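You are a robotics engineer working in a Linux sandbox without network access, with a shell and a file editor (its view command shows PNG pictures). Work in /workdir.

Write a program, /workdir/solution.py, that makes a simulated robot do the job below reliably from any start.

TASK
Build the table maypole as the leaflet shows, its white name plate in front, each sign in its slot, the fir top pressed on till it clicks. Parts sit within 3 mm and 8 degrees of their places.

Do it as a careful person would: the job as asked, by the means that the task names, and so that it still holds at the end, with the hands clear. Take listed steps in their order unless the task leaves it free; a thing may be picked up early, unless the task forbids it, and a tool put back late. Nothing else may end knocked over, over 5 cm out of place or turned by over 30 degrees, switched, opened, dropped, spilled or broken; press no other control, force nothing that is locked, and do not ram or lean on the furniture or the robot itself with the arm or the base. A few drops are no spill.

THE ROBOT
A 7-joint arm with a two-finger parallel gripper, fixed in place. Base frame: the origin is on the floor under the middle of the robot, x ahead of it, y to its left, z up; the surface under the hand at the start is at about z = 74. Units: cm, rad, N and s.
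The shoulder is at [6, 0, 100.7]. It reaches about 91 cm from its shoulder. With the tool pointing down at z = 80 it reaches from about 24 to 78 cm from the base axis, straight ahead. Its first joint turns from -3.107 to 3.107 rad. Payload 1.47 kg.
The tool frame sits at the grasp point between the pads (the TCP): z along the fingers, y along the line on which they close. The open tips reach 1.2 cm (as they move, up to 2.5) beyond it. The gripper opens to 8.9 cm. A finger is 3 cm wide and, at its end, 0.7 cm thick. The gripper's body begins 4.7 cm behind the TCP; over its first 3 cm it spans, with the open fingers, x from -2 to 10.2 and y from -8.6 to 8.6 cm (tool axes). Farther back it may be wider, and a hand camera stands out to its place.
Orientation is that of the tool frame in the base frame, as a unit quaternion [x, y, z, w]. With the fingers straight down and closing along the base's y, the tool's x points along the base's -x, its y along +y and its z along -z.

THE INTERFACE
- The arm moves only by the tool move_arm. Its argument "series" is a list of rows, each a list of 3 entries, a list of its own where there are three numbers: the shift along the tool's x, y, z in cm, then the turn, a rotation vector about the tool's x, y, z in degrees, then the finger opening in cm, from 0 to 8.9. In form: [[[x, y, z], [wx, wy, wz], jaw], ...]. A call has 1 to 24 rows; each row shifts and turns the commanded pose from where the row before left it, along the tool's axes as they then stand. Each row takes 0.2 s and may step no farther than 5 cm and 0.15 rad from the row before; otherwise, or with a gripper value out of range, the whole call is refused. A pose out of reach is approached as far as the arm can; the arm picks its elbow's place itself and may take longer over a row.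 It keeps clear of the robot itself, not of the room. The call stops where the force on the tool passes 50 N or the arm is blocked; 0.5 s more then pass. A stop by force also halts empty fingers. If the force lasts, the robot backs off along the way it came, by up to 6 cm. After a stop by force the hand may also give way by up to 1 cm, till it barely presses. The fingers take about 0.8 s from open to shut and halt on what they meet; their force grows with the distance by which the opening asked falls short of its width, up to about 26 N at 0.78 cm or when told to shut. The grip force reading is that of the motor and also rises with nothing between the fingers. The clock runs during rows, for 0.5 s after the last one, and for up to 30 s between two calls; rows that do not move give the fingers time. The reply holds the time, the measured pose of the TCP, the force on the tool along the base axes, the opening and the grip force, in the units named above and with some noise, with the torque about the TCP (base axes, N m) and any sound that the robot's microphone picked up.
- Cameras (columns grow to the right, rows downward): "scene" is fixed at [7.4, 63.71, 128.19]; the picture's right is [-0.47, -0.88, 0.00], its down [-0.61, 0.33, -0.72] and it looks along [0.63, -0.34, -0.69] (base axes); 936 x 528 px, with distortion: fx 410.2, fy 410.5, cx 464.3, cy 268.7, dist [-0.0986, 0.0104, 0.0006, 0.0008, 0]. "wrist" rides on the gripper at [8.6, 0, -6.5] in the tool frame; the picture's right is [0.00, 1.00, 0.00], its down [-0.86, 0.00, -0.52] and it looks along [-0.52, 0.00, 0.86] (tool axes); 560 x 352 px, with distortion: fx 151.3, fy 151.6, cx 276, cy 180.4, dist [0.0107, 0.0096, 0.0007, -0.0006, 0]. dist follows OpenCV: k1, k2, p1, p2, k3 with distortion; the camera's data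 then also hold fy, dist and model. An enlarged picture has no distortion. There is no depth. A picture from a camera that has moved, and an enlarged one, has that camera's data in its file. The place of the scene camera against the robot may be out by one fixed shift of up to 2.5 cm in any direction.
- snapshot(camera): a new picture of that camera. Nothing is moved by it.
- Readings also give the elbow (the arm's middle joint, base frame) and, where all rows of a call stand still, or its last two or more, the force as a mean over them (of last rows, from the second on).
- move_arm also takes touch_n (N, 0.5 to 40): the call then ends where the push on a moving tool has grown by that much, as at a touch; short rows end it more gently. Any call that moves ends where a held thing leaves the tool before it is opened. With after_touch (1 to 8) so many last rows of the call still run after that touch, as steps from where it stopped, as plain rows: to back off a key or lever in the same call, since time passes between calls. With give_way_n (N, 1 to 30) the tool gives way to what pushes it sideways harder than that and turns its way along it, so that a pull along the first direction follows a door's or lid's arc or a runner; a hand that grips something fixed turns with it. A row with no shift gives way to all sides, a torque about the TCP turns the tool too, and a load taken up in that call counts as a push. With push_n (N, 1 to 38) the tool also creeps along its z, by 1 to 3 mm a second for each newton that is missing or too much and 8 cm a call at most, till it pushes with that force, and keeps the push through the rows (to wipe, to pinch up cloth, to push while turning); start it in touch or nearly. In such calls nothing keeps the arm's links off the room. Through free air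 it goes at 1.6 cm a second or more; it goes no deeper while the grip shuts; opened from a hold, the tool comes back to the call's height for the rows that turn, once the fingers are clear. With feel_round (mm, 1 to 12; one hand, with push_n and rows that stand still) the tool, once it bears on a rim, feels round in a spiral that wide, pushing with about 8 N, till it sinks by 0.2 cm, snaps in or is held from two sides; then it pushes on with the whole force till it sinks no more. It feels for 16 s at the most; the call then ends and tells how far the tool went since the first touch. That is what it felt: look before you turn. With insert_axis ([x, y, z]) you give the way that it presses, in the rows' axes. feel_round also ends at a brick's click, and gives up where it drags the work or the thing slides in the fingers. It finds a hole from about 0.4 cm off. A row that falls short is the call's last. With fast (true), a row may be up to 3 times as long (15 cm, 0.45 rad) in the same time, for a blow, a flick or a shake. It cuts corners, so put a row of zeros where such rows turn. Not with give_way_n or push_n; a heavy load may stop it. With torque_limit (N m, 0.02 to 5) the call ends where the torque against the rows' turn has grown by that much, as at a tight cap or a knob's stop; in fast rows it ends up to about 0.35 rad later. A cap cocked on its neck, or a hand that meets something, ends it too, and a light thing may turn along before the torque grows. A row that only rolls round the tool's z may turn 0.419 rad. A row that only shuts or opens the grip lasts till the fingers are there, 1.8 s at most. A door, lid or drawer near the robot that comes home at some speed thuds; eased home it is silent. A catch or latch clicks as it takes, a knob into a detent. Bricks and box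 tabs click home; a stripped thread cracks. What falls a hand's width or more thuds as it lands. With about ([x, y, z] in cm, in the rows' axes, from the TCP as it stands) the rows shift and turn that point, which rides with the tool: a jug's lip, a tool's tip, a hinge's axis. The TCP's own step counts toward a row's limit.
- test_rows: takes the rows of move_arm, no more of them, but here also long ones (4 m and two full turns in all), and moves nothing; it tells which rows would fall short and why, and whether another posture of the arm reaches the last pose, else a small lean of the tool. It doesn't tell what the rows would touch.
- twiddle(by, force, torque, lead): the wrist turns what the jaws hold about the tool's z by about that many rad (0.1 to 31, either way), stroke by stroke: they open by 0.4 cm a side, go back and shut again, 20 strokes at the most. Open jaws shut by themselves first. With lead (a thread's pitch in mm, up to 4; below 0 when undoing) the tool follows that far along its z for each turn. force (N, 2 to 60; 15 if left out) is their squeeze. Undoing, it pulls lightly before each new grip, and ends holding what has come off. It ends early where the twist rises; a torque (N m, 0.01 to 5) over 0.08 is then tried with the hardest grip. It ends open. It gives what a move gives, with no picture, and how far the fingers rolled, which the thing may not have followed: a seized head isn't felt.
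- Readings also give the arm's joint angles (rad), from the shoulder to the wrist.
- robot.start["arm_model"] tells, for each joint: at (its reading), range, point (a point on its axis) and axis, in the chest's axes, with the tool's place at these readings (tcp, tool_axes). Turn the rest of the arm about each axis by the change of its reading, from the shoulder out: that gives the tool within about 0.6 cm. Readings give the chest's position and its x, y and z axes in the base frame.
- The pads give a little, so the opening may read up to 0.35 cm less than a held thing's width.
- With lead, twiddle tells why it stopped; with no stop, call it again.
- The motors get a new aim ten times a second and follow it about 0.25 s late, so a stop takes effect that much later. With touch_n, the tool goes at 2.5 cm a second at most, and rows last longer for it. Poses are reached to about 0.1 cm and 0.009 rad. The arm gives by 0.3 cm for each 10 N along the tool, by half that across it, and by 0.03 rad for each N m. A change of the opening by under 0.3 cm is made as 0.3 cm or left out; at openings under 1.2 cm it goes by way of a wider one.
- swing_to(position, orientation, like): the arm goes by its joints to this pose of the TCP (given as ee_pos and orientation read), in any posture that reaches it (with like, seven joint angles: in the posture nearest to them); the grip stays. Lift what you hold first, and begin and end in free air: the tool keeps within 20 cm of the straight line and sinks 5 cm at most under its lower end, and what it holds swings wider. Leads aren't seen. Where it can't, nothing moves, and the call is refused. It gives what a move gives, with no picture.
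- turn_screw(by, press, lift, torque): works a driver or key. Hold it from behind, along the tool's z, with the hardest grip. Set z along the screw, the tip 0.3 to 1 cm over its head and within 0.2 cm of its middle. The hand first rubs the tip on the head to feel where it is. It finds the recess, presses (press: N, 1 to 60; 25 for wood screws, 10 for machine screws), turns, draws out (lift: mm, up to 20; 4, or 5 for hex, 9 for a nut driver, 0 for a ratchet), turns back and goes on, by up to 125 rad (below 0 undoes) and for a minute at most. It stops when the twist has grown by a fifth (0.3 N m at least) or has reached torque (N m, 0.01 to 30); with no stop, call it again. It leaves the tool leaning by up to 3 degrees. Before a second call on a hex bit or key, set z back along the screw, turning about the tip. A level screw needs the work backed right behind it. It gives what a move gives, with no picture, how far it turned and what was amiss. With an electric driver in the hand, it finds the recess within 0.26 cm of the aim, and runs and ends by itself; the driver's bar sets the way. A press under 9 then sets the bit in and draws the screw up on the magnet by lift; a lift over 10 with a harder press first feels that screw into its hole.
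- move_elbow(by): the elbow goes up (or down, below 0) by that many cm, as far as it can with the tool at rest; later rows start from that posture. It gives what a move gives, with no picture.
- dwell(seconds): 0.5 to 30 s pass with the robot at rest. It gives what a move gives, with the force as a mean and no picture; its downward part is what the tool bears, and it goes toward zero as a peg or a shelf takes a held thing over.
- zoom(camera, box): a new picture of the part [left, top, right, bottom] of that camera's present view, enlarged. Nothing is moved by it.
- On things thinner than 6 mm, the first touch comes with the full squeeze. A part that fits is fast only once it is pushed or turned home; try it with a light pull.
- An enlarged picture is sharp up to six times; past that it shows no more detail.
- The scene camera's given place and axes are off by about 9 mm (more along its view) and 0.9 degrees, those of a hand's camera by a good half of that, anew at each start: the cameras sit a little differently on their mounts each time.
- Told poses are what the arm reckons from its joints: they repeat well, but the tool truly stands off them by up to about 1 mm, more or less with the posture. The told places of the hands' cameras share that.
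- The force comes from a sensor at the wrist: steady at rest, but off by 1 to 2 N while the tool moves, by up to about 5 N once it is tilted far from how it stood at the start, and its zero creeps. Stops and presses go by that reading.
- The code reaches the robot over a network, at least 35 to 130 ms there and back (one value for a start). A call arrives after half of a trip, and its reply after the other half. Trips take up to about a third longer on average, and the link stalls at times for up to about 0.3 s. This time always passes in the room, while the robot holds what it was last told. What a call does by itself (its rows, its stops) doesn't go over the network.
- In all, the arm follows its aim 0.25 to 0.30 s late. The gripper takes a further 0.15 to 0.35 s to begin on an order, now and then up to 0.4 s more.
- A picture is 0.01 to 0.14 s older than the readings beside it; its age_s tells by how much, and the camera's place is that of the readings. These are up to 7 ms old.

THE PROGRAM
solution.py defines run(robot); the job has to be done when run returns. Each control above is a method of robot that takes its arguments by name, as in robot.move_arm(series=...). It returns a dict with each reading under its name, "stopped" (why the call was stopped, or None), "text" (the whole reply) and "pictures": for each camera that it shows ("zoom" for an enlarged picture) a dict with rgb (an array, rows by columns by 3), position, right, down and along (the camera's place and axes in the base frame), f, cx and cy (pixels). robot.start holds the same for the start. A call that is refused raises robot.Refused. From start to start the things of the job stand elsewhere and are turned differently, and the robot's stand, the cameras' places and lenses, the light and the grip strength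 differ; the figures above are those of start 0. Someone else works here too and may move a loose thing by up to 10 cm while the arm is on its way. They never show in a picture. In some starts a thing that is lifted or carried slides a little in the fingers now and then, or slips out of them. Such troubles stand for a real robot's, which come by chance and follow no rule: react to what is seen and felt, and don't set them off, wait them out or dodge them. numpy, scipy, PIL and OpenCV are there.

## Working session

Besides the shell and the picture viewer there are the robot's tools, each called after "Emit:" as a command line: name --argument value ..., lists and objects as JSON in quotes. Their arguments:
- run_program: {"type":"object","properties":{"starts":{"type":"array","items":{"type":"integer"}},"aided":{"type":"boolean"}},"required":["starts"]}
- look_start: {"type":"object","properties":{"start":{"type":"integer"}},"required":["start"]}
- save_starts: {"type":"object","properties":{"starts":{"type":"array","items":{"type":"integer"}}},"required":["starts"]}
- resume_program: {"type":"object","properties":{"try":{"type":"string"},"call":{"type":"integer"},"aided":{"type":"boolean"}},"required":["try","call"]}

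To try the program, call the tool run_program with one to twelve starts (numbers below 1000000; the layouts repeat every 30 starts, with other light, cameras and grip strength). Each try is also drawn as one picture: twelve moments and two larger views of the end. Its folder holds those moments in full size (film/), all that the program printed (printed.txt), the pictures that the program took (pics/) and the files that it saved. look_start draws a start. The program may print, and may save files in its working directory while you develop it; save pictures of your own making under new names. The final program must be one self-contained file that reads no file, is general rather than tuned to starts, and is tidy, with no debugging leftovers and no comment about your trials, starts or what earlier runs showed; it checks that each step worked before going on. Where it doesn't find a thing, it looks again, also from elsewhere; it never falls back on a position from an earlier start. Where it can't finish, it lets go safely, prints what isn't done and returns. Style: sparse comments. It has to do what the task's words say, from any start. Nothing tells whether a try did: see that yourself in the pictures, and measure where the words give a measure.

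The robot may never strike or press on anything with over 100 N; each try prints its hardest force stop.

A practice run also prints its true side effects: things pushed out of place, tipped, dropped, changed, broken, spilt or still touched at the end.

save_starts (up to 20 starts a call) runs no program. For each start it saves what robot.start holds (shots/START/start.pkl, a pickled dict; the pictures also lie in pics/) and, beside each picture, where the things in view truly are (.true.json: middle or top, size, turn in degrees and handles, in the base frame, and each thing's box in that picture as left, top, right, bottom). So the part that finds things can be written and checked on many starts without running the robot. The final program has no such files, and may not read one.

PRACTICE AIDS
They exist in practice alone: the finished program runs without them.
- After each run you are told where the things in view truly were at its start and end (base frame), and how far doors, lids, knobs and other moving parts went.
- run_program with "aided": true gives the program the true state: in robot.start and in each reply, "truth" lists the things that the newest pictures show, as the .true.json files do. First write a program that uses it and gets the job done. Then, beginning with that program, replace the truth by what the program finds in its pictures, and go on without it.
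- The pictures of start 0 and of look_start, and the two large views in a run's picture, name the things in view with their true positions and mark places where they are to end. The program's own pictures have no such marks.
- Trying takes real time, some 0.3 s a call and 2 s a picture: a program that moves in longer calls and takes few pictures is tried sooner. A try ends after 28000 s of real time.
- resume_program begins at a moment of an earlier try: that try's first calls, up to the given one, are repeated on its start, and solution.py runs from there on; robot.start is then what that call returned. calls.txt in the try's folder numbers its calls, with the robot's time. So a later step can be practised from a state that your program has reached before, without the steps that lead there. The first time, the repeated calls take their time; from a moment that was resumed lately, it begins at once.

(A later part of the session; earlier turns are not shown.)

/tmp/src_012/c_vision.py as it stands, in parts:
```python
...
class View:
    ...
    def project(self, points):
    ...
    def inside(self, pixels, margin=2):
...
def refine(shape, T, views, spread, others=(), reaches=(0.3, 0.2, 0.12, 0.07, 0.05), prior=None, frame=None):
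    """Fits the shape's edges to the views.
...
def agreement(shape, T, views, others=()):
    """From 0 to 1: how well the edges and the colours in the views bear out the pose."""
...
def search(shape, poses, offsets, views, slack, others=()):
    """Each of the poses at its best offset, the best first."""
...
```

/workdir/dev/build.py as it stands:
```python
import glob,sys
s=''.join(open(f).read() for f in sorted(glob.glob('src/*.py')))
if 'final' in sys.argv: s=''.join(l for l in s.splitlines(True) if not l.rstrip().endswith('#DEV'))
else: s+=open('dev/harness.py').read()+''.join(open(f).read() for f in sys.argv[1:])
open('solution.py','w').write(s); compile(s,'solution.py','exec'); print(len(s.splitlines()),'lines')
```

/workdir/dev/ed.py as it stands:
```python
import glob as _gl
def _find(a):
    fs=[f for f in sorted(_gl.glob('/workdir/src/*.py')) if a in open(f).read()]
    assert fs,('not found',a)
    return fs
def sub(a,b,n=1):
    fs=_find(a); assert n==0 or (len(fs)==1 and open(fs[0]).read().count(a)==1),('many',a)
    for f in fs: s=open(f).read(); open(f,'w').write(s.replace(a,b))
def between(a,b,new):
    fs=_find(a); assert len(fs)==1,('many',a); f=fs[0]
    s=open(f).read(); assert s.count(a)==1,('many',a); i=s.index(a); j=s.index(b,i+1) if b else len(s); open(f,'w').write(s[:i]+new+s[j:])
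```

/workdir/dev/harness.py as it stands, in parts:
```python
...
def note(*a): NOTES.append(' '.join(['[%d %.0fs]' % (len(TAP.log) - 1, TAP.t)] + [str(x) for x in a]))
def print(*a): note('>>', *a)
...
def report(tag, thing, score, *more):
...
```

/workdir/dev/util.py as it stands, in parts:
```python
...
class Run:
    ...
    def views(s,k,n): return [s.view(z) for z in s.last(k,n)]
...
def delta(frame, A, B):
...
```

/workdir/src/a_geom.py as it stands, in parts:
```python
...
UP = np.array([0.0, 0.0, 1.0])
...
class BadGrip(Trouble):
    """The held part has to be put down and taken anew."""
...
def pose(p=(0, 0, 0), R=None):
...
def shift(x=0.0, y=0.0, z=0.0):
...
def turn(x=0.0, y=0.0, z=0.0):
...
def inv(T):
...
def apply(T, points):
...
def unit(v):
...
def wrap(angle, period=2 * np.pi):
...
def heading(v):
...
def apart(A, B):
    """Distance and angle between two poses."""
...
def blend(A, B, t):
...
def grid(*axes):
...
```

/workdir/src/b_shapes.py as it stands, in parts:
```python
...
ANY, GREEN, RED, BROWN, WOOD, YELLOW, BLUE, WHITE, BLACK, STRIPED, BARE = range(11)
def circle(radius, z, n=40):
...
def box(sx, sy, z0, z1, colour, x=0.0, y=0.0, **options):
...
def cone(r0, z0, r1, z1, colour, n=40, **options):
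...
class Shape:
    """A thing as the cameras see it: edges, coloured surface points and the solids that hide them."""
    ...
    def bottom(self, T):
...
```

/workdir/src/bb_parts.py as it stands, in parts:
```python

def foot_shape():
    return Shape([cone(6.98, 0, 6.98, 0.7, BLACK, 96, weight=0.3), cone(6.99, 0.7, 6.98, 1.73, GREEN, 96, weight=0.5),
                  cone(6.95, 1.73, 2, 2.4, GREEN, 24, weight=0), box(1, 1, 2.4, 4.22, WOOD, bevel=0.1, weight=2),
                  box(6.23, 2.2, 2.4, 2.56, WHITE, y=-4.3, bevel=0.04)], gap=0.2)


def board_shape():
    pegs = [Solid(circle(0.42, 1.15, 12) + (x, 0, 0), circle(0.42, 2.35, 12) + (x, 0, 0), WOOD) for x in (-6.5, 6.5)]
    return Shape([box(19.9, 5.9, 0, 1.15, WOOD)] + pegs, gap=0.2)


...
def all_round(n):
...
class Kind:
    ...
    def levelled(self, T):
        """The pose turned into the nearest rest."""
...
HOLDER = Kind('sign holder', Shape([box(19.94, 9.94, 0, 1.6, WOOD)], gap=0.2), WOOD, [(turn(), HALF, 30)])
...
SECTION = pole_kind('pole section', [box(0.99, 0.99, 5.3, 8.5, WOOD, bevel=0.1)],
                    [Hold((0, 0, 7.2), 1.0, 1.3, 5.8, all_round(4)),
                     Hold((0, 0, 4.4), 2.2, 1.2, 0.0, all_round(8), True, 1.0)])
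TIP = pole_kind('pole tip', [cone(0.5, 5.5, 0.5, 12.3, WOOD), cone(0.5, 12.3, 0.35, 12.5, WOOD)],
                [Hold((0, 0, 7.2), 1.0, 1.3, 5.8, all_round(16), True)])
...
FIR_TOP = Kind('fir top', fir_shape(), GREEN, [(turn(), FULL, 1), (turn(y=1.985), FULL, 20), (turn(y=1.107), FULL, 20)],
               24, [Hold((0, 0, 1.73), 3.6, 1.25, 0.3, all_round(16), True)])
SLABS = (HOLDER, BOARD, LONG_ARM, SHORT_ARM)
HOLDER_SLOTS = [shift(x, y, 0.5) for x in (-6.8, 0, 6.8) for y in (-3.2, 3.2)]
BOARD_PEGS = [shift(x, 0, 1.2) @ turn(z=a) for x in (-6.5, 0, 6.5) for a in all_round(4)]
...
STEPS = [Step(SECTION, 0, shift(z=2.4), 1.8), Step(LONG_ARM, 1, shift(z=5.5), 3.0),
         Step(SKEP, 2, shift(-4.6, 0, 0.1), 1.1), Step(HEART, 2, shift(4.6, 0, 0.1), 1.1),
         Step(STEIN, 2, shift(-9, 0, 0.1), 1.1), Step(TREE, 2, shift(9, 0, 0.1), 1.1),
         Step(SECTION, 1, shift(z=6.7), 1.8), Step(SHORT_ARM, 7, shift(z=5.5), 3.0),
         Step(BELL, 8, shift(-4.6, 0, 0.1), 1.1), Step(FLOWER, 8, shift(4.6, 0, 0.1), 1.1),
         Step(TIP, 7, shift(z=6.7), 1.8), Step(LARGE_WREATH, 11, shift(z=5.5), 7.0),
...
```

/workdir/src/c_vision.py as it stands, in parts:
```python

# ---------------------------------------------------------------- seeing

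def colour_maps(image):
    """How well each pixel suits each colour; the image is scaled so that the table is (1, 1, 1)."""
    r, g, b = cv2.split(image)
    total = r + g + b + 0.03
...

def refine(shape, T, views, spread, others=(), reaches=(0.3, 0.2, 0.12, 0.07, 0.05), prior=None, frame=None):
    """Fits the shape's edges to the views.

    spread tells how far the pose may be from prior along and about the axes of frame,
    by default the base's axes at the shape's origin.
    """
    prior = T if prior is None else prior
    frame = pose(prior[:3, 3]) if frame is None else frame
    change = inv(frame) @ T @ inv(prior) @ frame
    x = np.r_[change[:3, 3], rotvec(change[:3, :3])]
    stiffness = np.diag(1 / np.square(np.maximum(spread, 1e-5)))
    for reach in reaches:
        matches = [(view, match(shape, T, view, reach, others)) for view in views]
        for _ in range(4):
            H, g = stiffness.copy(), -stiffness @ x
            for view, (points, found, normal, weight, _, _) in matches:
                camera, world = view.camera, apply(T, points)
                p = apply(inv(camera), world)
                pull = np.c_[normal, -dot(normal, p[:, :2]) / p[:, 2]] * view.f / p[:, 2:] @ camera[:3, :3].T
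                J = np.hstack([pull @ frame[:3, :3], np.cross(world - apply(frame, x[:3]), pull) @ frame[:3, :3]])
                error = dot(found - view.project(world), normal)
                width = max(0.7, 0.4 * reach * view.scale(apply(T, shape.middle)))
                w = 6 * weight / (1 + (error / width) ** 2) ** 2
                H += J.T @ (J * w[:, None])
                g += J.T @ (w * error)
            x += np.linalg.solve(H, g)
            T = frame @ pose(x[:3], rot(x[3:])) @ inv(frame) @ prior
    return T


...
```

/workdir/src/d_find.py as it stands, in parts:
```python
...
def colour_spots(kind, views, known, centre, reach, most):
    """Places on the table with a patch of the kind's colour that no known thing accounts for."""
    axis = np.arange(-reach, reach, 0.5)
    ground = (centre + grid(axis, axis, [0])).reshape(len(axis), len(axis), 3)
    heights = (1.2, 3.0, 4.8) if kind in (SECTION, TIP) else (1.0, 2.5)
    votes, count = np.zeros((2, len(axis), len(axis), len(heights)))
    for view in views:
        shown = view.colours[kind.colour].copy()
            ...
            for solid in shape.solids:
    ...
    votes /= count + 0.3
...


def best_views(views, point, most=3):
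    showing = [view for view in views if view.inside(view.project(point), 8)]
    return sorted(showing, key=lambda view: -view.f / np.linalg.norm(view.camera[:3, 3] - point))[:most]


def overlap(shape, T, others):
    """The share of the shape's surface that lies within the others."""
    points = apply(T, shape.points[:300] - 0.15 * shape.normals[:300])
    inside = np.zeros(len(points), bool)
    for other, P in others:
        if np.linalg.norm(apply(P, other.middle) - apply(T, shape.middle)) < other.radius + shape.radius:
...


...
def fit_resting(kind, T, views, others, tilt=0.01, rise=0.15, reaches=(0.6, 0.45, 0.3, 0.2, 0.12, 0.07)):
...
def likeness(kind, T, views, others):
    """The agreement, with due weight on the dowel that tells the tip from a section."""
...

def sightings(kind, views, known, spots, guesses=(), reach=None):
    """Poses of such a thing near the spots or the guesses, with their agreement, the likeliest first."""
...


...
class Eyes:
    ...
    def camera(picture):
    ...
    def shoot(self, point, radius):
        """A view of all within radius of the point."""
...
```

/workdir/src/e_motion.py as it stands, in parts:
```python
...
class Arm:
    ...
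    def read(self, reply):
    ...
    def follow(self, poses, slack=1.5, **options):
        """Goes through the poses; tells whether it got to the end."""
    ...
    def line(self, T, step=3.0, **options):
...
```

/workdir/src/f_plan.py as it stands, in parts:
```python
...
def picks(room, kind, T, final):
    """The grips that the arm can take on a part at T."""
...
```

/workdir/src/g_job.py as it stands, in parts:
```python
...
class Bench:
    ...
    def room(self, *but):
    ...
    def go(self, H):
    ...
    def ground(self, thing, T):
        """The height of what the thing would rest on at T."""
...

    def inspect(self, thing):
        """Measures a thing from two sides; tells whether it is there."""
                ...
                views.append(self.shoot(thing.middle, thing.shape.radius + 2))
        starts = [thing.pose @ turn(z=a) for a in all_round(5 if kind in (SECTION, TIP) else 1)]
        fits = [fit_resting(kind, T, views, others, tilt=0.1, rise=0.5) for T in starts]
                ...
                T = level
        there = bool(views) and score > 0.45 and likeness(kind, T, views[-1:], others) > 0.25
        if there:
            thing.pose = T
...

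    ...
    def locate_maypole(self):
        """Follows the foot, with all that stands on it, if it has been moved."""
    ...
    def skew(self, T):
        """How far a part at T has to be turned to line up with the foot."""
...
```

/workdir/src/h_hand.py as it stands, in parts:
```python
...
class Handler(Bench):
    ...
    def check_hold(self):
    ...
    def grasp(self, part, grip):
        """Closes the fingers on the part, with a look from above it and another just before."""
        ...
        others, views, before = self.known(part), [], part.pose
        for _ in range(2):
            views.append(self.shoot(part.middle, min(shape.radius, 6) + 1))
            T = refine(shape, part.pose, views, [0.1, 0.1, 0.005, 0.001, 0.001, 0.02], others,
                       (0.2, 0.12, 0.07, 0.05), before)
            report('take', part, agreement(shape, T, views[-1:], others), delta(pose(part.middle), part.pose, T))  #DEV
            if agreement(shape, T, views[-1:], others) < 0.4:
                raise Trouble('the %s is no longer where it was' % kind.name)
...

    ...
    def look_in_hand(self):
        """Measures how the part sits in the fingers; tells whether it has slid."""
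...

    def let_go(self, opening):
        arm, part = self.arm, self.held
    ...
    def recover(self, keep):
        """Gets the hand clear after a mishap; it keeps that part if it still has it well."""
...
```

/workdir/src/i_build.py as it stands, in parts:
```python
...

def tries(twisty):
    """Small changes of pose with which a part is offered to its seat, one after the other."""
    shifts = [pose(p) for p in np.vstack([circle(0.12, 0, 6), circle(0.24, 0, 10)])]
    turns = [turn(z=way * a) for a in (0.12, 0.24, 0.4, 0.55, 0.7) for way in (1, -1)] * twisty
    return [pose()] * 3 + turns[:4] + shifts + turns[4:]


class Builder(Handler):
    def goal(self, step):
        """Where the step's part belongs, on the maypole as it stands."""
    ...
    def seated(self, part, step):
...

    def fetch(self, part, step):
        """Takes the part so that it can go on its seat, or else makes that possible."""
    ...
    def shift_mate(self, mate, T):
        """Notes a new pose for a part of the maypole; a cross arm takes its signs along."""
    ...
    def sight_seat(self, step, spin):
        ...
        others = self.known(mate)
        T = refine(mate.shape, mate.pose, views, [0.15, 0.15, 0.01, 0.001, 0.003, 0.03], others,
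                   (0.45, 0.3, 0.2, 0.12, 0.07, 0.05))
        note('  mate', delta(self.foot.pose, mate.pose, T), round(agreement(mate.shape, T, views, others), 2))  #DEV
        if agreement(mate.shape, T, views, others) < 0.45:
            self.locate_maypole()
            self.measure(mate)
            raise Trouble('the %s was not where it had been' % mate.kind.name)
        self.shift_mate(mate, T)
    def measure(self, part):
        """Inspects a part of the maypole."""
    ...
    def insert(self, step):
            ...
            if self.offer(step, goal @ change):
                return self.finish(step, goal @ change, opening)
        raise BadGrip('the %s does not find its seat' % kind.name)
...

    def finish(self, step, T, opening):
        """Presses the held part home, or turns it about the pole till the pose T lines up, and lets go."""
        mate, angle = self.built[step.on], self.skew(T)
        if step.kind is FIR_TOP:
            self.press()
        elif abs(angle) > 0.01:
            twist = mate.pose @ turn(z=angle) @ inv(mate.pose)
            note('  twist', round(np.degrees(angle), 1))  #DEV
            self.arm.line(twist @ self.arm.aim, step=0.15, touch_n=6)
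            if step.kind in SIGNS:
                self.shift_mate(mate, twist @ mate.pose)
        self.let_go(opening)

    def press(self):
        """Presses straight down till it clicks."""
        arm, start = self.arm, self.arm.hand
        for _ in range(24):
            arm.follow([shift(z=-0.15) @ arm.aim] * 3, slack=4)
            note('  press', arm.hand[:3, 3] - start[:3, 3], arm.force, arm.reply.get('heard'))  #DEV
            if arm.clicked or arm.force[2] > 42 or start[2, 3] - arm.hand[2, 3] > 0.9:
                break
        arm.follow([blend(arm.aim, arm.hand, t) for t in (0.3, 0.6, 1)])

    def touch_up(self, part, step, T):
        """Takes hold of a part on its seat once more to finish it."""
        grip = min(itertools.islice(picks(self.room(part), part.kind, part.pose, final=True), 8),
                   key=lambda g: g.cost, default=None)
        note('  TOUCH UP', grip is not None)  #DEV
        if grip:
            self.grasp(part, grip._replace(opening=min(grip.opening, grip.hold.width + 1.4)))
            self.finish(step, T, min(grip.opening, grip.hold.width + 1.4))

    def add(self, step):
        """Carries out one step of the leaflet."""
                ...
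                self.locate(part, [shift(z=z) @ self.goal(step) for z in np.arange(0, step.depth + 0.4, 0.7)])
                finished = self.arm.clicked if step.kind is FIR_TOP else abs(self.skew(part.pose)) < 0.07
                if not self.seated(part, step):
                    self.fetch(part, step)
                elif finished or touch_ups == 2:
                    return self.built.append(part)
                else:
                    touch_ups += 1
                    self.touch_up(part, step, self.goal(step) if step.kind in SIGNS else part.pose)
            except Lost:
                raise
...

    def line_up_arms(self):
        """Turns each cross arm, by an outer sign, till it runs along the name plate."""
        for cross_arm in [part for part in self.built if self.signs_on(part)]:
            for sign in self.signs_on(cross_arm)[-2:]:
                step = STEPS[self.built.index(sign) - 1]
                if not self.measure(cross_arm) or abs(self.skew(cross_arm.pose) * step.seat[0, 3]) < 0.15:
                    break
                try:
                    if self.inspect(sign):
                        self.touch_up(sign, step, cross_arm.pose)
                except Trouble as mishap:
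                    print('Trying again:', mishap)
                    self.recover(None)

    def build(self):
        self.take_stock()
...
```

```bash
cd /workdir && python3 - <<'E'
exec(open('dev/ed.py').read())
between('def foot_shape','def board_shape','''def foot_shape():
    return Shape([cone(6.98, 0, 6.98, 0.65, BLACK, 96, weight=0.3), cone(6.99, 0.65, 6.98, 1.68, GREEN, 96, weight=0.5),
                  cone(6.95, 1.68, 2, 2.35, GREEN, 24, weight=0), box(1, 1, 2.35, 4.17, WOOD, bevel=0.1, weight=2),
                  box(6.23, 2.2, 2.35, 2.51, WHITE, y=-4.3, bevel=0.04)], gap=0.2)


''')
between('def best_views','def overlap','''def best_views(views, point, most=3):
    """The sharpest views of the point, each from another place."""
    chosen = []
    for view in sorted(views, key=lambda view: -view.f / np.linalg.norm(view.camera[:3, 3] - point)):
        if view.inside(view.project(point), 8) and all(apart(view.camera, other.camera)[0] > 1 for other in chosen):
            chosen.append(view)
    return chosen[:most]


''')
sub('''def sightings(kind''','''def fit_closely(kind, T, views, others):
    """The pose near T that close views bear out best, with its likeness."""
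    shape, axis = kind.shape, np.arange(-1, 1.1, 0.25)
    centre = pose(apply(T, shape.middle))
    if kind in POLES:
        poses = [T @ turn(z=a) for a in all_round(16)]
    else:
        poses = [centre @ turn(z=a) @ inv(centre) @ T for a in np.linspace(-0.28, 0.28, int(shape.radius) // 2 * 2 + 3)]
    rough = search(shape, poses, grid(axis, axis, axis), views, 0.25, others)[:4]
    fits = [fit_resting(kind, T, views, others, 0.1, 0.5)]
    fits += [fit_resting(kind, P, views, others, 0.1, 0.5, FINE) for _, P in rough]
    return max(((likeness(kind, P, views, others), P) for P in fits), key=lambda item: item[0])


def sightings(kind''')
sub('reaches=(0.3, 0.2, 0.12, 0.07, 0.05), prior','reaches=FINE, prior')
sub('''# ---------------------------------------------------------------- seeing
''','''# ---------------------------------------------------------------- seeing

FINE = (0.3, 0.2, 0.12, 0.07, 0.05)

''')
sub('SLABS = (HOLDER','POLES = (SECTION, TIP)\nSLABS = (HOLDER')
between('        starts = [thing.pose @ turn(z=a) for a in all_round(5','        there = bool','''        if not views:
            return False
        score, T = fit_closely(kind, thing.pose, views, others)
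        free = T  #DEV
        level = fit_resting(kind, kind.levelled(T), views, others, 0.001, 0.3, FINE)
        if likeness(kind, level, views, others) > score - (0.12 if apart(level, T)[1] < 0.06 else 0.04):
            ray = sum(unit(view.camera[:3, 3] - thing.middle) for view in views)
            drop = self.ground(thing, level) - kind.shape.bottom(level)
            T = self.keyed(kind, pose(drop * ray / ray[2]) @ level if abs(drop) < 0.6 else level)
''')
sub('kind in (SECTION, TIP)','kind in POLES',0)
between('        there = bool(views)','        if there:','''        there = score > 0.45 and likeness(kind, free, views[-1:], others) > 0.25
''')
sub('''        score, T = fit_closely(kind, thing.pose, views, others)
        free = T  #DEV
        level = fit_resting(kind, kind.levelled(T), views, others, 0.001, 0.3, FINE)
        if likeness(kind, level, views, others) > score - (0.12 if apart(level, T)[1] < 0.06 else 0.04):
            ray = sum(unit(view.camera[:3, 3] - thing.middle) for view in views)
            drop = self.ground(thing, level) - kind.shape.bottom(level)
            T = self.keyed(kind, pose(drop * ray / ray[2]) @ level if abs(drop) < 0.6 else level)
        there = score > 0.45 and likeness(kind, free, views[-1:], others) > 0.25
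        if there:
            thing.pose = T
        report('inspect', thing, score, '%.2f' % likeness(kind, T, views, others), 'free', delta(pose(thing.middle), T, free))  #DEV
        return there
''','''        score, T = fit_closely(kind, thing.pose, views, others)
        if score < 0.45 or likeness(kind, T, views[-1:], others) < 0.25:
            report('NOT THERE', thing, score)  #DEV
            return False
        thing.pose, level = T, fit_resting(kind, kind.levelled(T), views, others, 0.001, 0.3, FINE)
        if likeness(kind, level, views, others) > score - (0.12 if apart(level, T)[1] < 0.06 else 0.04):
            ray = sum(unit(view.camera[:3, 3] - thing.middle) for view in views)
            drop = self.ground(thing, level) - kind.shape.bottom(level)
            thing.pose = self.keyed(kind, pose(drop * ray / ray[2]) @ level if abs(drop) < 0.6 else level)
        report('inspect', thing, score, '%.2f' % likeness(kind, level, views, others), 'free', delta(pose(thing.middle), thing.pose, T))  #DEV
        return True
''')
sub('''    def inspect(self, thing):''','''    def keyed(self, kind, T):
        """The pose squared up with the board, if it is that of the tip on the board's square peg."""
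        for peg in BOARD_PEGS * (kind is TIP and self.board.pose is not None):
            distance, angle = apart(self.board.pose @ peg, T)
            if distance < 0.8 and angle < 0.3:
                return T @ turn(z=wrap(heading((self.board.pose @ peg)[:3, 0]) - heading(T[:3, 0])))
        return T

    def inspect(self, thing):''')
# grasp
sub('''            T = refine(shape, part.pose, views, [0.1, 0.1, 0.005, 0.001, 0.001, 0.02], others,
                       (0.2, 0.12, 0.07, 0.05), before)''','''            T = refine(shape, part.pose, views, [0.1, 0.1, 0.005, 0.001, 0.001, 0.02 * (kind not in POLES)], others,
                       FINE[1:], before)''')
sub('''        for _ in range(2):
            views.append(self.shoot(part.middle, min(shape.radius, 6) + 1))''','''        for least in (0.4, 0.25):
            views.append(self.shoot(part.middle, min(shape.radius, 6) + 1))''')
sub('if agreement(shape, T, views[-1:], others) < 0.4:','if agreement(shape, T, views[-1:], others) < least:')
E
grep -n "def look_in_hand" -A32 src/h_hand.py | head -5
```

```text
53:    def look_in_hand(self):
54-        """Measures how the part sits in the fingers; tells whether it has slid."""
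55-        self.check_hold()
56-        shape = self.held.shape
57-        view = self.eyes.shoot(apply(self.arm.hand @ self.in_hand, shape.middle), min(shape.radius, 7) + 1)
```

```bash
cd /workdir && python3 - <<'E'
exec(open('dev/ed.py').read())
between('    def look_in_hand(self):','    def let_go','''    def look_in_hand(self):
        """Measures how the part sits in the fingers; tells whether it has slid."""
        self.check_hold()
        kind, shape = self.held.kind, self.held.shape
        view = self.eyes.shoot(apply(self.arm.hand @ self.in_hand, shape.middle), min(shape.radius, 7) + 1)
        T = view.hand @ self.in_hand
        pads = view.hand @ pose(apply(self.in_hand, self.hold.point))
        frame = inv(T) @ pads @ turn(y=np.arctan2(-pads[2, 0], -pads[2, 2]))
        spin = 0.01 * (kind.folds == 2)

        def fit(P, bonus, spread=(0.02, 0.05, 0.06, 0.002, 0.005, spin), reaches=FINE[2:]):
            P = refine(shape, P, [view], spread, reaches=reaches, frame=P @ frame)
            return agreement(shape, P, [view]) + bonus, P
        downwards = np.outer(np.arange(-0.8, 1.6, 0.05), (T @ frame)[:3, 2])
        fits = [fit(T, 0), fit(search(shape, [T], downwards, [view], 0.1)[0][1], -0.04)]
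        if self.hold.width > 0.8:  # a sign that is held by its faces shows only its edge
            axis = np.arange(-1.5, 1.6, 0.15)
            poses = [pads @ turn(y=a) @ inv(pads) @ T for a in np.arange(-0.7, 0.71, 0.07)]
            rough = search(shape, poses, grid(axis, [0], axis) @ pads[:3, :3].T, [view], 0.15)
            fits += [fit(P, -0.09, (0.3, 0.05, 0.3, 0.005, 0.1, 3 * spin), FINE) for _, P in fits + rough[:3]]
        score, best = max(fits, key=lambda item: item[0] - 0.15 * apart(T, item[1])[1])
        self.in_hand = inv(view.hand) @ best
        self.held.pose = best  #DEV
        distance, angle = apart(T @ frame, best @ frame)
        report('in hand', self.held, score, 'SLID' * int(distance > 0.2 or angle > 0.05), np.array([a for a, _ in fits[:3]]), delta(pads, T, best))  #DEV
        if score < 0.3:
            raise BadGrip('the %s is not to be made out in the fingers' % kind.name)
        return distance > 0.2 or angle > 0.05

''')
between('def tries(twisty)','class Builder','''def tries(twisty):
    """Small changes of pose with which a part is offered to its seat, one after the other."""
    shifts = [pose(p) for p in np.vstack([circle(0.12, 0, 6), circle(0.24, 0, 10)])]
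    turns = [turn(z=0.22 * k) for k in (1, -1, 2, -2, 3, -3)] * twisty
    return [pose()] * 2 + turns + shifts


''')
sub('''                return self.finish(step, goal @ change, opening)''','''                return self.finish(step, goal, opening)''')
sub('''        T = refine(mate.shape, mate.pose, views, [0.15, 0.15, 0.01, 0.001, 0.003, 0.03], others,
                   (0.45, 0.3, 0.2, 0.12, 0.07, 0.05))
''','''        spread = [0.15, 0.15, 0.01, 0.001, 0.003, 0.03 * (mate.kind not in POLES)]
        T = refine(mate.shape, mate.pose, views, spread, others, (0.45,) + FINE)
''')
sub('''            self.locate_maypole()
            self.measure(mate)
            raise Trouble''','''            self.locate_maypole()
            self.measure(mate)
            raise Trouble''')
between('    def press(self):','    def add(self','''    def press(self):
        """Presses straight down, ever harder, till it clicks."""
        arm, start = self.arm, self.arm.hand
        for _ in range(24):
            arm.follow([shift(z=-0.2) @ arm.aim] * 3, slack=6)
            note('  press', arm.hand[:3, 3] - start[:3, 3], arm.force, arm.reply.get('heard'))  #DEV
            if arm.clicked or arm.force[2] > 42 or start[2, 3] - arm.hand[2, 3] > 0.9:
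                break
        arm.follow([blend(arm.aim, arm.hand, t) for t in (0.2, 0.4, 0.6, 0.8, 1)])

    def touch_up(self, part, step):
        """Takes hold of a part on its seat once more to finish it."""
        grip = min(itertools.islice(picks(self.room(part), part.kind, part.pose, final=False), 8),
                   key=lambda g: g.cost, default=None)
        note('  TOUCH UP', grip and grip.hold.point)  #DEV
        if grip:
            self.grasp(part, grip)
            self.finish(step, part.pose, grip.opening)

''')
between('    def finish(self','    def press(self):','''    def finish(self, step, T, opening):
        """Presses the held part home, or turns it about the pole till the pose T lines up, and lets go."""
        part, mate, angle = self.held, self.built[step.on], self.skew(T)
        if step.kind is FIR_TOP:
            self.press()
        elif abs(angle) > 0.01:
            twist = mate.pose @ turn(z=angle) @ inv(mate.pose)
            note('  twist', round(np.degrees(angle), 1))  #DEV
            self.arm.line(twist @ self.arm.aim, step=0.15, touch_n=6)
            turned = mate if step.kind in SIGNS else part
            self.shift_mate(turned, twist @ turned.pose)
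        self.let_go(opening)

''')
sub('''                finished = self.arm.clicked if step.kind is FIR_TOP else abs(self.skew(part.pose)) < 0.07
                if not self.seated(part, step):
                    self.fetch(part, step)
                elif finished or touch_ups == 2:
                    return self.built.append(part)
                else:
                    touch_ups += 1
                    self.touch_up(part, step, self.goal(step) if step.kind in SIGNS else part.pose)
''','''                if not self.seated(part, step):
                    self.fetch(part, step)
                elif self.finished(part) or touch_ups == 2:
                    return self.built.append(part)
                else:
                    touch_ups += 1
                    self.touch_up(part, step)
''')
sub('''    def fetch(self''','''    def finished(self, part):
        """Whether a part on its seat has clicked or is lined up, whichever it needs."""
        if part.kind is FIR_TOP:
            return self.arm.clicked
        limit = 0.2 / part.shape.radius if part.kind in SLABS else 0.12 if part.kind is TIP else 0.07
        return part.kind in SIGNS or abs(self.skew(part.pose)) < limit

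    def fetch(self''')
between('    def line_up_arms','    def build(self','''    def line_up_arms(self):
        """Turns each cross arm till it runs along the name plate."""
        for part, step in zip(self.built[1:], STEPS):
            for _ in range(3 * (part.kind in SLABS)):
                try:
                    if not self.measure(part) or self.finished(part):
                        break
                    self.touch_up(part, step)
                except Trouble as mishap:
                    print('Trying again:', mishap)
                    self.recover(None)

''')
E
cat > dev/x_press.py <<'E'

_press = Builder.press
def press2(self):
    _press(self)
    arm, start = self.arm, self.arm.hand
    for _ in range(24):
        arm.follow([shift(z=-0.2) @ arm.aim] * 3, slack=6)
        note('  press2', arm.hand[:3, 3] - start[:3, 3], arm.force, arm.width, arm.reply['grip_force'])
        if arm.force[2] > 42 or start[2, 3] - arm.hand[2, 3] > 0.9: break
    arm.follow([blend(arm.aim, arm.hand, t) for t in (0.2, 0.4, 0.6, 0.8, 1)])
Builder.press = press2
E
python3 dev/build.py dev/x_press.py
```

```text
1872 lines
```

Emit:
run_program --starts '[0,2,3,4,5,14]' --aided true

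```text
start 0: the program ran to its end; ended at 900 s after 677 calls; force stops 0; side effects: none; picture: runs/015_start0/film.png
truly, at the start (base frame, cm): long cross arm middle [26.4, 59.0, 74.6], turned 107.0 degrees; striped pole section middle [16.0, 52.2, 78.2], turned 22.0 degrees; short cross arm middle [16.4, 43.6, 74.6], turned -76.0 degrees; striped pole tip middle [37.4, 63.6, 81.4], turned -43.0 degrees; blue stein sign middle [53.8, 17.1, 77.0], turned -34.0 degrees; yellow skep sign middle [44.6, 15.6, 77.0], turned -34.0 degrees; white heart sign middle [59.4, 13.2, 77.0], turned -34.0 degrees; green fir sign middle [55.8, 7.9, 77.0], turned -34.0 degrees; red bell sign middle [50.2, 11.8, 77.0], turned -34.0 degrees; black flower sign middle [48.2, 20.9, 77.0], turned -34.0 degrees; large wreath middle [56.8, 33.8, 75.4], turned -154.0 degrees; small wreath middle [68.0, 15.1, 75.4], turned -121.0 degrees; little fir top middle [76.7, 24.9, 75.3], turned 128.0 degrees; sign holder middle [52.0, 14.4, 74.8], turned -34.0 degrees; maypole foot middle [41.0, 42.4, 76.1], turned -45.0 degrees
truly, at the end (base frame, cm): striped pole section middle [41.1, 42.4, 87.3], turned 136.0 degrees; long cross arm middle [41.1, 42.4, 82.5], turned 135.0 degrees; striped pole section middle [41.0, 42.4, 80.6], turned -45.0 degrees; short cross arm middle [41.1, 42.4, 89.2], turned -44.0 degrees; striped pole tip middle [41.1, 42.4, 96.0], turned -44.0 degrees; blue stein sign middle [34.6, 48.7, 84.5], turned -45.0 degrees; yellow skep sign middle [37.8, 45.6, 84.5], turned -45.0 degrees; white heart sign middle [44.4, 39.1, 84.5], turned -45.0 degrees; green fir sign middle [47.5, 36.0, 84.5], turned -45.0 degrees; red bell sign middle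 [37.8, 45.6, 91.2], turned -44.0 degrees; black flower sign middle [44.5, 39.2, 91.2], turned -44.0 degrees; large wreath middle [41.2, 42.4, 96.7], turned -134.0 degrees; small wreath middle [41.2, 42.4, 99.5], turned -51.0 degrees; little fir top middle [41.1, 42.4, 103.8], turned 137.0 degrees

start 2: the program ran to its end; ended at 623 s after 465 calls; force stops 0; side effects: none; picture: runs/015_start2/film.png
truly, at the start (base frame, cm): striped pole section middle [23.1, 43.7, 79.4], turned 123.0 degrees; long cross arm middle [19.3, 44.9, 74.6], turned -24.0 degrees; striped pole section middle [12.8, 68.9, 78.2], turned 130.0 degrees; short cross arm middle [26.8, 61.1, 74.6], turned 157.0 degrees; striped pole tip middle [35.5, 65.6, 81.4], turned -44.0 degrees; blue stein sign middle [57.2, 16.5, 77.0], turned -51.0 degrees; yellow skep sign middle [48.0, 17.7, 77.0], turned -51.0 degrees; white heart sign middle [61.6, 11.3, 77.0], turned -51.0 degrees; green fir sign middle [56.6, 7.2, 77.0], turned -51.0 degrees; red bell sign middle [52.3, 12.4, 77.0], turned -51.0 degrees; black flower sign middle [52.9, 21.8, 77.0], turned -51.0 degrees; large wreath middle [36.4, 27.2, 75.4], turned -149.0 degrees; small wreath middle [64.3, 29.2, 75.4], turned -70.0 degrees; little fir top middle [68.4, 8.0, 75.3], turned 140.0 degrees; maypole foot middle [41.0, 42.4, 76.1], turned -45.0 degrees; peg board middle [35.5, 65.6, 75.2], turned -44.0 degrees
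truly, at the end (base frame, cm): striped pole section middle [41.0, 42.4, 80.6], turned 135.0 degrees; long cross arm middle [41.0, 42.4, 82.5], turned -45.0 degrees; striped pole section middle [41.0, 42.4, 87.3], turned 135.0 degrees; short cross arm middle [27.7, 63.0, 75.0], turned 156.0 degrees; striped pole tip middle [35.5, 65.6, 81.4], turned -44.0 degrees; blue stein sign middle [34.7, 48.8, 84.5], turned -45.0 degrees; yellow skep sign middle [37.8, 45.7, 84.5], turned -45.0 degrees; white heart sign middle [44.3, 39.2, 84.5], turned -45.0 degrees; green fir sign middle [47.4, 36.0, 84.5], turned -45.0 degrees; red bell sign middle [52.3, 12.4, 77.0], turned -51.0 degrees; black flower sign middle [52.9, 21.8, 77.0], turned -51.0 degrees; large wreath middle [36.4, 27.2, 75.4], turned -149.0 degrees; small wreath middle [64.3, 29.2, 75.4], turned -70.0 degrees; little fir top middle [68.4, 8.0, 75.3], turned 140.0 degrees

start 3: the program ran to its end; ended at 1345 s after 1021 calls; force stops 0; side effects: mp tree on the floor; picture: runs/015_start3/film.png
truly, at the start (base frame, cm): striped pole section middle [11.6, 53.2, 78.2], turned -109.0 degrees; long cross arm middle [23.6, 33.8, 74.6], turned -43.0 degrees; striped pole section middle [8.3, 61.7, 78.2], turned 158.0 degrees; short cross arm middle [5.5, 53.4, 74.6], turned -39.0 degrees; striped pole tip middle [24.7, 55.4, 81.4], turned -65.0 degrees; blue stein sign middle [45.2, 19.6, 77.0], turned -44.0 degrees; yellow skep sign middle [35.9, 19.8, 77.0], turned -44.0 degrees; white heart sign middle [50.1, 14.9, 77.0], turned -44.0 degrees; green fir sign middle [45.6, 10.3, 77.0], turned -44.0 degrees; red bell sign middle [40.8, 15.1, 77.0], turned -44.0 degrees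; black flower sign middle [40.3, 24.4, 77.0], turned -44.0 degrees; large wreath middle [54.3, 34.1, 75.4], turned -143.0 degrees; small wreath middle [69.4, 7.7, 75.4], turned 110.0 degrees; little fir top middle [71.3, 24.3, 75.3], turned 8.0 degrees; peg board middle [24.7, 55.4, 75.2], turned -65.0 degrees; maypole foot middle [37.5, 38.9, 76.1], turned -45.0 degrees
truly, at the end (base frame, cm): striped pole section middle [37.5, 38.9, 87.3], turned -131.0 degrees; long cross arm middle [37.5, 38.9, 82.5], turned -44.0 degrees; striped pole section middle [37.5, 38.9, 80.6], turned 136.0 degrees; short cross arm middle [37.5, 38.9, 89.2], turned -45.0 degrees; striped pole tip middle [37.5, 39.0, 96.0], turned -131.0 degrees; blue stein sign middle [31.1, 45.2, 84.5], turned -45.0 degrees; yellow skep sign middle [34.3, 42.1, 84.5], turned -44.0 degrees; white heart sign middle [40.8, 35.7, 84.5], turned -44.0 degrees; green fir sign middle [43.9, 32.6, 84.5], turned -45.0 degrees; red bell sign middle [34.3, 42.2, 91.2], turned -44.0 degrees; black flower sign middle [40.8, 35.7, 91.2], turned -45.0 degrees; large wreath middle [37.5, 39.0, 96.7], turned -135.0 degrees; small wreath middle [37.5, 39.0, 99.5], turned 135.0 degrees

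start 4: the program ran to its end; ended at 1091 s after 883 calls; force stops 0; side effects: none; picture: runs/015_start4/film.png
truly, at the start (base frame, cm): striped pole section middle [11.3, 43.0, 79.4], turned 61.0 degrees; long cross arm middle [9.8, 43.8, 74.6], turned -46.0 degrees; striped pole section middle [26.7, 58.3, 78.2], turned 163.0 degrees; short cross arm middle [23.3, 47.6, 74.6], turned -130.0 degrees; striped pole tip middle [23.7, 69.7, 81.4], turned -59.0 degrees; blue stein sign middle [51.3, 25.4, 77.0], turned -71.0 degrees; yellow skep sign middle [43.0, 29.7, 77.0], turned -71.0 degrees; white heart sign middle [53.5, 19.0, 77.0], turned -71.0 degrees; green fir sign middle [47.5, 16.9, 77.0], turned -71.0 degrees; red bell sign middle [45.2, 23.3, 77.0], turned -71.0 degrees; black flower sign middle [49.1, 31.8, 77.0], turned -71.0 degrees; large wreath middle [76.5, 27.3, 75.4], turned 49.0 degrees; small wreath middle [39.0, 13.8, 75.4], turned -114.0 degrees; little fir top middle [62.6, 17.4, 75.3], turned 29.0 degrees; maypole foot middle [33.9, 42.4, 76.1], turned -45.0 degrees; sign holder middle [48.3, 24.4, 74.8], turned -71.0 degrees
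truly, at the end (base frame, cm): striped pole section middle [33.9, 42.5, 80.6], turned 45.0 degrees; long cross arm middle [33.9, 42.5, 82.5], turned -44.0 degrees; striped pole section middle [33.9, 42.5, 87.3], turned 136.0 degrees; short cross arm middle [34.0, 42.5, 89.2], turned -44.0 degrees; striped pole tip middle [33.9, 42.5, 96.0], turned -44.0 degrees; blue stein sign middle [27.5, 48.8, 84.5], turned -44.0 degrees; yellow skep sign middle [30.6, 45.7, 84.5], turned -45.0 degrees; white heart sign middle [37.2, 39.3, 84.5], turned -46.0 degrees; green fir sign middle [40.3, 36.2, 84.5], turned -45.0 degrees; red bell sign middle [30.7, 45.7, 91.2], turned -45.0 degrees; black flower sign middle [37.3, 39.3, 91.2], turned -45.0 degrees; large wreath middle [9.8, 49.4, 75.4], turned 0.0 degrees; small wreath middle [39.0, 13.8, 75.4], turned -114.0 degrees; little fir top middle [62.6, 17.4, 75.3], turned 29.0 degrees

start 5: the program ran to its end; ended at 483 s after 368 calls; force stops 0; side effects: none; picture: runs/015_start5/film.png
truly, at the start (base frame, cm): striped pole section middle [18.4, 43.1, 78.2], turned 87.0 degrees; long cross arm middle [26.7, 76.0, 74.6], turned -43.0 degrees; striped pole section middle [13.4, 53.7, 78.2], turned 4.0 degrees; short cross arm middle [9.1, 47.8, 74.6], turned 106.0 degrees; striped pole tip middle [21.3, 64.0, 81.4], turned -26.0 degrees; blue stein sign middle [49.5, 23.8, 77.0], turned -18.0 degrees; yellow skep sign middle [41.0, 19.9, 77.0], turned -18.0 degrees; white heart sign middle [55.9, 21.7, 77.0], turned -18.0 degrees; green fir sign middle [53.9, 15.6, 77.0], turned -18.0 degrees; red bell sign middle [47.5, 17.8, 77.0], turned -18.0 degrees; black flower sign middle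 [43.0, 26.0, 77.0], turned -18.0 degrees; large wreath middle [43.1, 54.7, 75.4], turned 136.0 degrees; small wreath middle [26.0, 28.1, 75.4], turned 46.0 degrees; little fir top middle [63.5, 35.5, 76.8], turned -18.0 degrees; maypole foot middle [30.4, 46.0, 76.1], turned -45.0 degrees; peg board middle [21.3, 64.0, 75.2], turned -26.0 degrees
truly, at the end (base frame, cm): striped pole section middle [30.4, 46.0, 80.6], turned 45.0 degrees; long cross arm middle [30.5, 46.0, 82.5], turned -45.0 degrees; striped pole section middle [13.4, 53.7, 78.2], turned 4.0 degrees; short cross arm middle [9.1, 47.8, 74.6], turned 106.0 degrees; striped pole tip middle [21.3, 64.0, 81.4], turned -26.0 degrees; blue stein sign middle [18.4, 60.0, 74.3], turned -130.0 degrees; yellow skep sign middle [27.2, 49.2, 84.5], turned -45.0 degrees; white heart sign middle [33.7, 42.7, 84.5], turned -45.0 degrees; green fir sign middle [53.9, 15.6, 77.0], turned -18.0 degrees; red bell sign middle [47.5, 17.8, 77.0], turned -18.0 degrees; black flower sign middle [43.0, 26.0, 77.0], turned -18.0 degrees; large wreath middle [43.1, 54.7, 75.4], turned 136.0 degrees; small wreath middle [26.0, 28.1, 75.4], turned 46.0 degrees; little fir top middle [63.5, 35.5, 76.8], turned -18.0 degrees

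start 14: the program ran to its end; ended at 390 s after 319 calls; force stops 0; side effects: none; picture: runs/015_start14/film.png
truly, at the start (base frame, cm): striped pole section middle [9.5, 76.4, 78.2], turned -144.0 degrees; long cross arm middle [13.2, 38.2, 74.6], turned 151.0 degrees; striped pole section middle [31.2, 63.5, 78.2], turned -168.0 degrees; short cross arm middle [19.0, 49.5, 74.6], turned -82.0 degrees; striped pole tip middle [18.8, 66.2, 81.4], turned -46.0 degrees; blue stein sign middle [43.0, 25.4, 77.0], turned -19.0 degrees; yellow skep sign middle [34.5, 21.5, 77.0], turned -19.0 degrees; white heart sign middle [49.4, 23.2, 77.0], turned -19.0 degrees; green fir sign middle [47.4, 17.2, 77.0], turned -19.0 degrees; red bell sign middle [40.9, 19.3, 77.0], turned -19.0 degrees; black flower sign middle [36.5, 27.6, 77.0], turned -19.0 degrees; large wreath middle [42.2, 48.0, 75.4], turned -158.0 degrees; small wreath middle [60.9, 9.9, 75.4], turned -130.0 degrees; little fir top middle [59.7, 25.4, 76.8], turned -49.0 degrees; sign holder middle [42.0, 22.4, 74.8], turned -19.0 degrees; maypole foot middle [30.4, 38.9, 76.1], turned -45.0 degrees
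truly, at the end (base frame, cm): striped pole section middle [30.4, 38.9, 80.6], turned -135.0 degrees; long cross arm middle [30.4, 39.0, 82.5], turned 135.0 degrees; striped pole section middle [31.2, 63.5, 78.2], turned -168.0 degrees; short cross arm middle [19.0, 49.5, 74.6], turned -82.0 degrees; striped pole tip middle [18.8, 66.2, 81.4], turned -46.0 degrees; blue stein sign middle [43.0, 25.4, 77.0], turned -19.0 degrees; yellow skep sign middle [20.4, 44.3, 75.5], turned -109.0 degrees; white heart sign middle [49.4, 23.2, 77.0], turned -19.0 degrees; green fir sign middle [47.4, 17.2, 77.0], turned -19.0 degrees; red bell sign middle [40.9, 19.3, 77.0], turned -19.0 degrees; black flower sign middle [36.5, 27.6, 77.0], turned -19.0 degrees; large wreath middle [42.2, 48.0, 75.4], turned -158.0 degrees; small wreath middle [60.9, 9.9, 75.4], turned -130.0 degrees; little fir top middle [59.7, 25.4, 76.8], turned -49.0 degrees
```

```bash
cd /workdir && python3 dev/sum.py 015 14
```

```text
== runs/015_start0 [677 900s] cpu 130 pecks 14
    long cross ar [120 172s] in hand long cross arm 0.90 [41.1 42.53 88.34] lean 0 yaw 134.9 err [-0. -0.07 0.04] yaw 135.0 tilt 0 SLID [0.9 0.87 0.82] (0.01 -0.00 0.25|-0.0 0.1 -0.0)
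    long cross ar [120 172s] >> Trying again: the long cross arm slid in the fingers
    fir top       [676 896s] >> The maypole is built.
== runs/015_start2 [465 622s] cpu 116 pecks 7
    pole section  [99 150s] TOUCH UP (0, 0, 7.2)
    short cross a [378 518s] !! move_arm stopped in row 8: the held thing left the tool None [26.82, 61.19, 80.01] 0.0
    short cross a [379 520s] >> Trying again: the short cross arm is not in the fingers as it should be
    short cross a [394 540s] >> Trying again: the hand cannot get at the short cross arm
    short cross a [399 546s] >> Trying again: the hand cannot get at the short cross arm
    short cross a [404 551s] >> Trying again: the hand cannot get at the short cross arm
    short cross a [409 557s] >> Trying again: the hand cannot get at the short cross arm
    short cross a [414 562s] >> Trying again: the hand cannot get at the short cross arm
    short cross a [419 568s] >> Trying again: the hand cannot get at the short cross arm
    short cross a [424 574s] >> Trying again: the hand cannot get at the short cross arm
    short cross a [429 579s] >> Trying again: the hand cannot get at the short cross arm
    short cross a [434 585s] >> Trying again: the hand cannot get at the short cross arm
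    short cross a [439 590s] >> Trying again: the hand cannot get at the short cross arm
    short cross a [444 596s] >> Trying again: the hand cannot get at the short cross arm
    short cross a [464 619s] >> Stopped: the short cross arm would not go on.
== runs/015_start3 [1021 1345s] cpu 164 pecks 32
    blue stein si [257 350s] in hand blue stein sign 0.58 [31.2 45.22 88.27] lean 0 yaw -44.6 err [ 0. -0.08 -0.03] yaw -45.0 tilt 0 SLID [0.53 0.58] (-0.00 0.01 0.25|-0.0 -0.1 -0.3)
    blue stein si [257 350s] >> Trying again: the blue stein sign slid in the fingers
    pole tip      [517 674s] in hand pole tip 0.68 [24.78 55.41 84.12] lean 0 yaw -101.9 err [-0.02 0.01 -0.38] yaw -65.0 tilt 0 SLID [0.6 0.68 0.63] (0.01 0.02 0.21|0.0 0.1 0.0)
    pole tip      [607 785s] in hand pole tip 0.66 [37.51 39.05 98.04] lean 1 yaw -136.6 err [ 0.01 0.05 -0.26] yaw -92.0 tilt 1 SLID [0.59 0.66 0.64] (0.00 -0.03 0.25|0.0 0.0 0.0)
    pole tip      [607 785s] >> Trying again: the pole tip slid in the fingers
    pole tip      [700 909s] TOUCH UP (np.float64(-4.799999999999999), 0, 0.7)
    fir top       [828 1090s] in hand fir top 0.70 [71.42 24.32 78.23] lean 112 yaw -121.9 err [ 0.02 0.02 -0.07] yaw 10.0 tilt 112 SLID [0.7 0.67 0.7 ] (-0.08 0.05 0.20|0.3 1.4 -0.0)
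    fir top       [852 1126s] >> Trying again: the pole tip was not where it had been
    fir top       [878 1162s] >> Trying again: the pole tip was not where it had been
    fir top       [903 1198s] >> Trying again: the pole tip was not where it had been
    fir top       [929 1242s] >> Trying again: the pole tip was not where it had been
    fir top       [955 1277s] >> Trying again: the pole tip was not where it had been
    fir top       [957 1279s] in hand fir top 0.74 [23.76 36.01 98.11] lean 90 yaw -30.6 err [ 0.06 0.11 -0.09] yaw -24.0 tilt 90 SLID [0.61 0.56 0.74] (-0.22 0.00 0.09|-0.0 -3.7 -0.0)
    fir top       [958 1282s] !! move_arm stopped in row 8: the held thing left the tool thud, thud [23.77, 27.68, 95.32] 0.0
    fir top       [1020 1339s] >> Stopped: the fir top is nowhere to be seen.
== runs/015_start4 [883 1091s] cpu 227 pecks 11
    pole section  [325 417s] TOUCH UP (0, 0, 7.2)
    short cross a [347 443s] RELAY [ 7.09 49.49 73.97] 0.0
    large wreath  [575 752s] >> Trying again: the pole tip was not where it had been
    large wreath  [597 775s] >> Trying again: the pole tip was not where it had been
    large wreath  [618 796s] >> Trying again: the pole tip was not where it had been
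    large wreath  [640 820s] >> Trying again: the pole tip was not where it had been
    large wreath  [661 843s] >> Trying again: the pole tip was not where it had been
    large wreath  [683 866s] >> Trying again: the pole tip was not where it had been
    large wreath  [704 889s] >> Trying again: the pole tip was not where it had been
    large wreath  [725 910s] >> Trying again: the pole tip was not where it had been
    large wreath  [746 934s] >> Trying again: the pole tip was not where it had been
    large wreath  [767 958s] >> Trying again: the pole tip was not where it had been
    large wreath  [788 982s] >> Trying again: the pole tip was not where it had been
    large wreath  [810 1005s] >> Trying again: the pole tip was not where it had been
    large wreath  [876 1072s] >> Stopped: the large wreath would not go on.
== runs/015_start5 [368 483s] cpu 109 pecks 5
    long cross ar [100 146s] RELAY [48.82 39.04 73.96] 0.0
    blue stein si [298 405s] >> Trying again: the hand cannot get at the blue stein sign
    blue stein si [302 410s] >> Trying again: the hand cannot get at the blue stein sign
    blue stein si [307 416s] >> Trying again: the hand cannot get at the blue stein sign
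    blue stein si [312 421s] >> Trying again: the hand cannot get at the blue stein sign
    blue stein si [317 426s] >> Trying again: the hand cannot get at the blue stein sign
    blue stein si [322 431s] >> Trying again: the hand cannot get at the blue stein sign
    blue stein si [327 435s] >> Trying again: the hand cannot get at the blue stein sign
    blue stein si [332 440s] >> Trying again: the hand cannot get at the blue stein sign
    blue stein si [337 446s] >> Trying again: the hand cannot get at the blue stein sign
    blue stein si [342 452s] >> Trying again: the hand cannot get at the blue stein sign
    blue stein si [347 458s] >> Trying again: the hand cannot get at the blue stein sign
    blue stein si [352 464s] >> Trying again: the hand cannot get at the blue stein sign
    blue stein si [357 469s] >> Trying again: the hand cannot get at the blue stein sign
    blue stein si [367 480s] >> Stopped: the blue stein sign would not go on.
== runs/015_start14 [319 390s] cpu 134 pecks 4
    yellow skep s [226 294s] >> Trying again: the fingers missed the yellow skep sign
    yellow skep s [247 319s] >> Trying again: the hand cannot get at the yellow skep sign
    yellow skep s [253 325s] >> Trying again: the hand cannot get at the yellow skep sign
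    yellow skep s [259 331s] >> Trying again: the hand cannot get at the yellow skep sign
    yellow skep s [265 338s] >> Trying again: the hand cannot get at the yellow skep sign
    yellow skep s [271 344s] >> Trying again: the hand cannot get at the yellow skep sign
    yellow skep s [278 351s] >> Trying again: the hand cannot get at the yellow skep sign
    yellow skep s [283 355s] >> Trying again: the hand cannot get at the yellow skep sign
    yellow skep s [288 359s] >> Trying again: the hand cannot get at the yellow skep sign
    yellow skep s [293 363s] >> Trying again: the hand cannot get at the yellow skep sign
    yellow skep s [298 367s] >> Trying again: the hand cannot get at the yellow skep sign
    yellow skep s [303 372s] >> Trying again: the hand cannot get at the yellow skep sign
    yellow skep s [308 377s] >> Trying again: the hand cannot get at the yellow skep sign
    yellow skep s [313 382s] >> Trying again: the hand cannot get at the yellow skep sign
    yellow skep s [318 386s] >> Stopped: the yellow skep sign would not go on.
```

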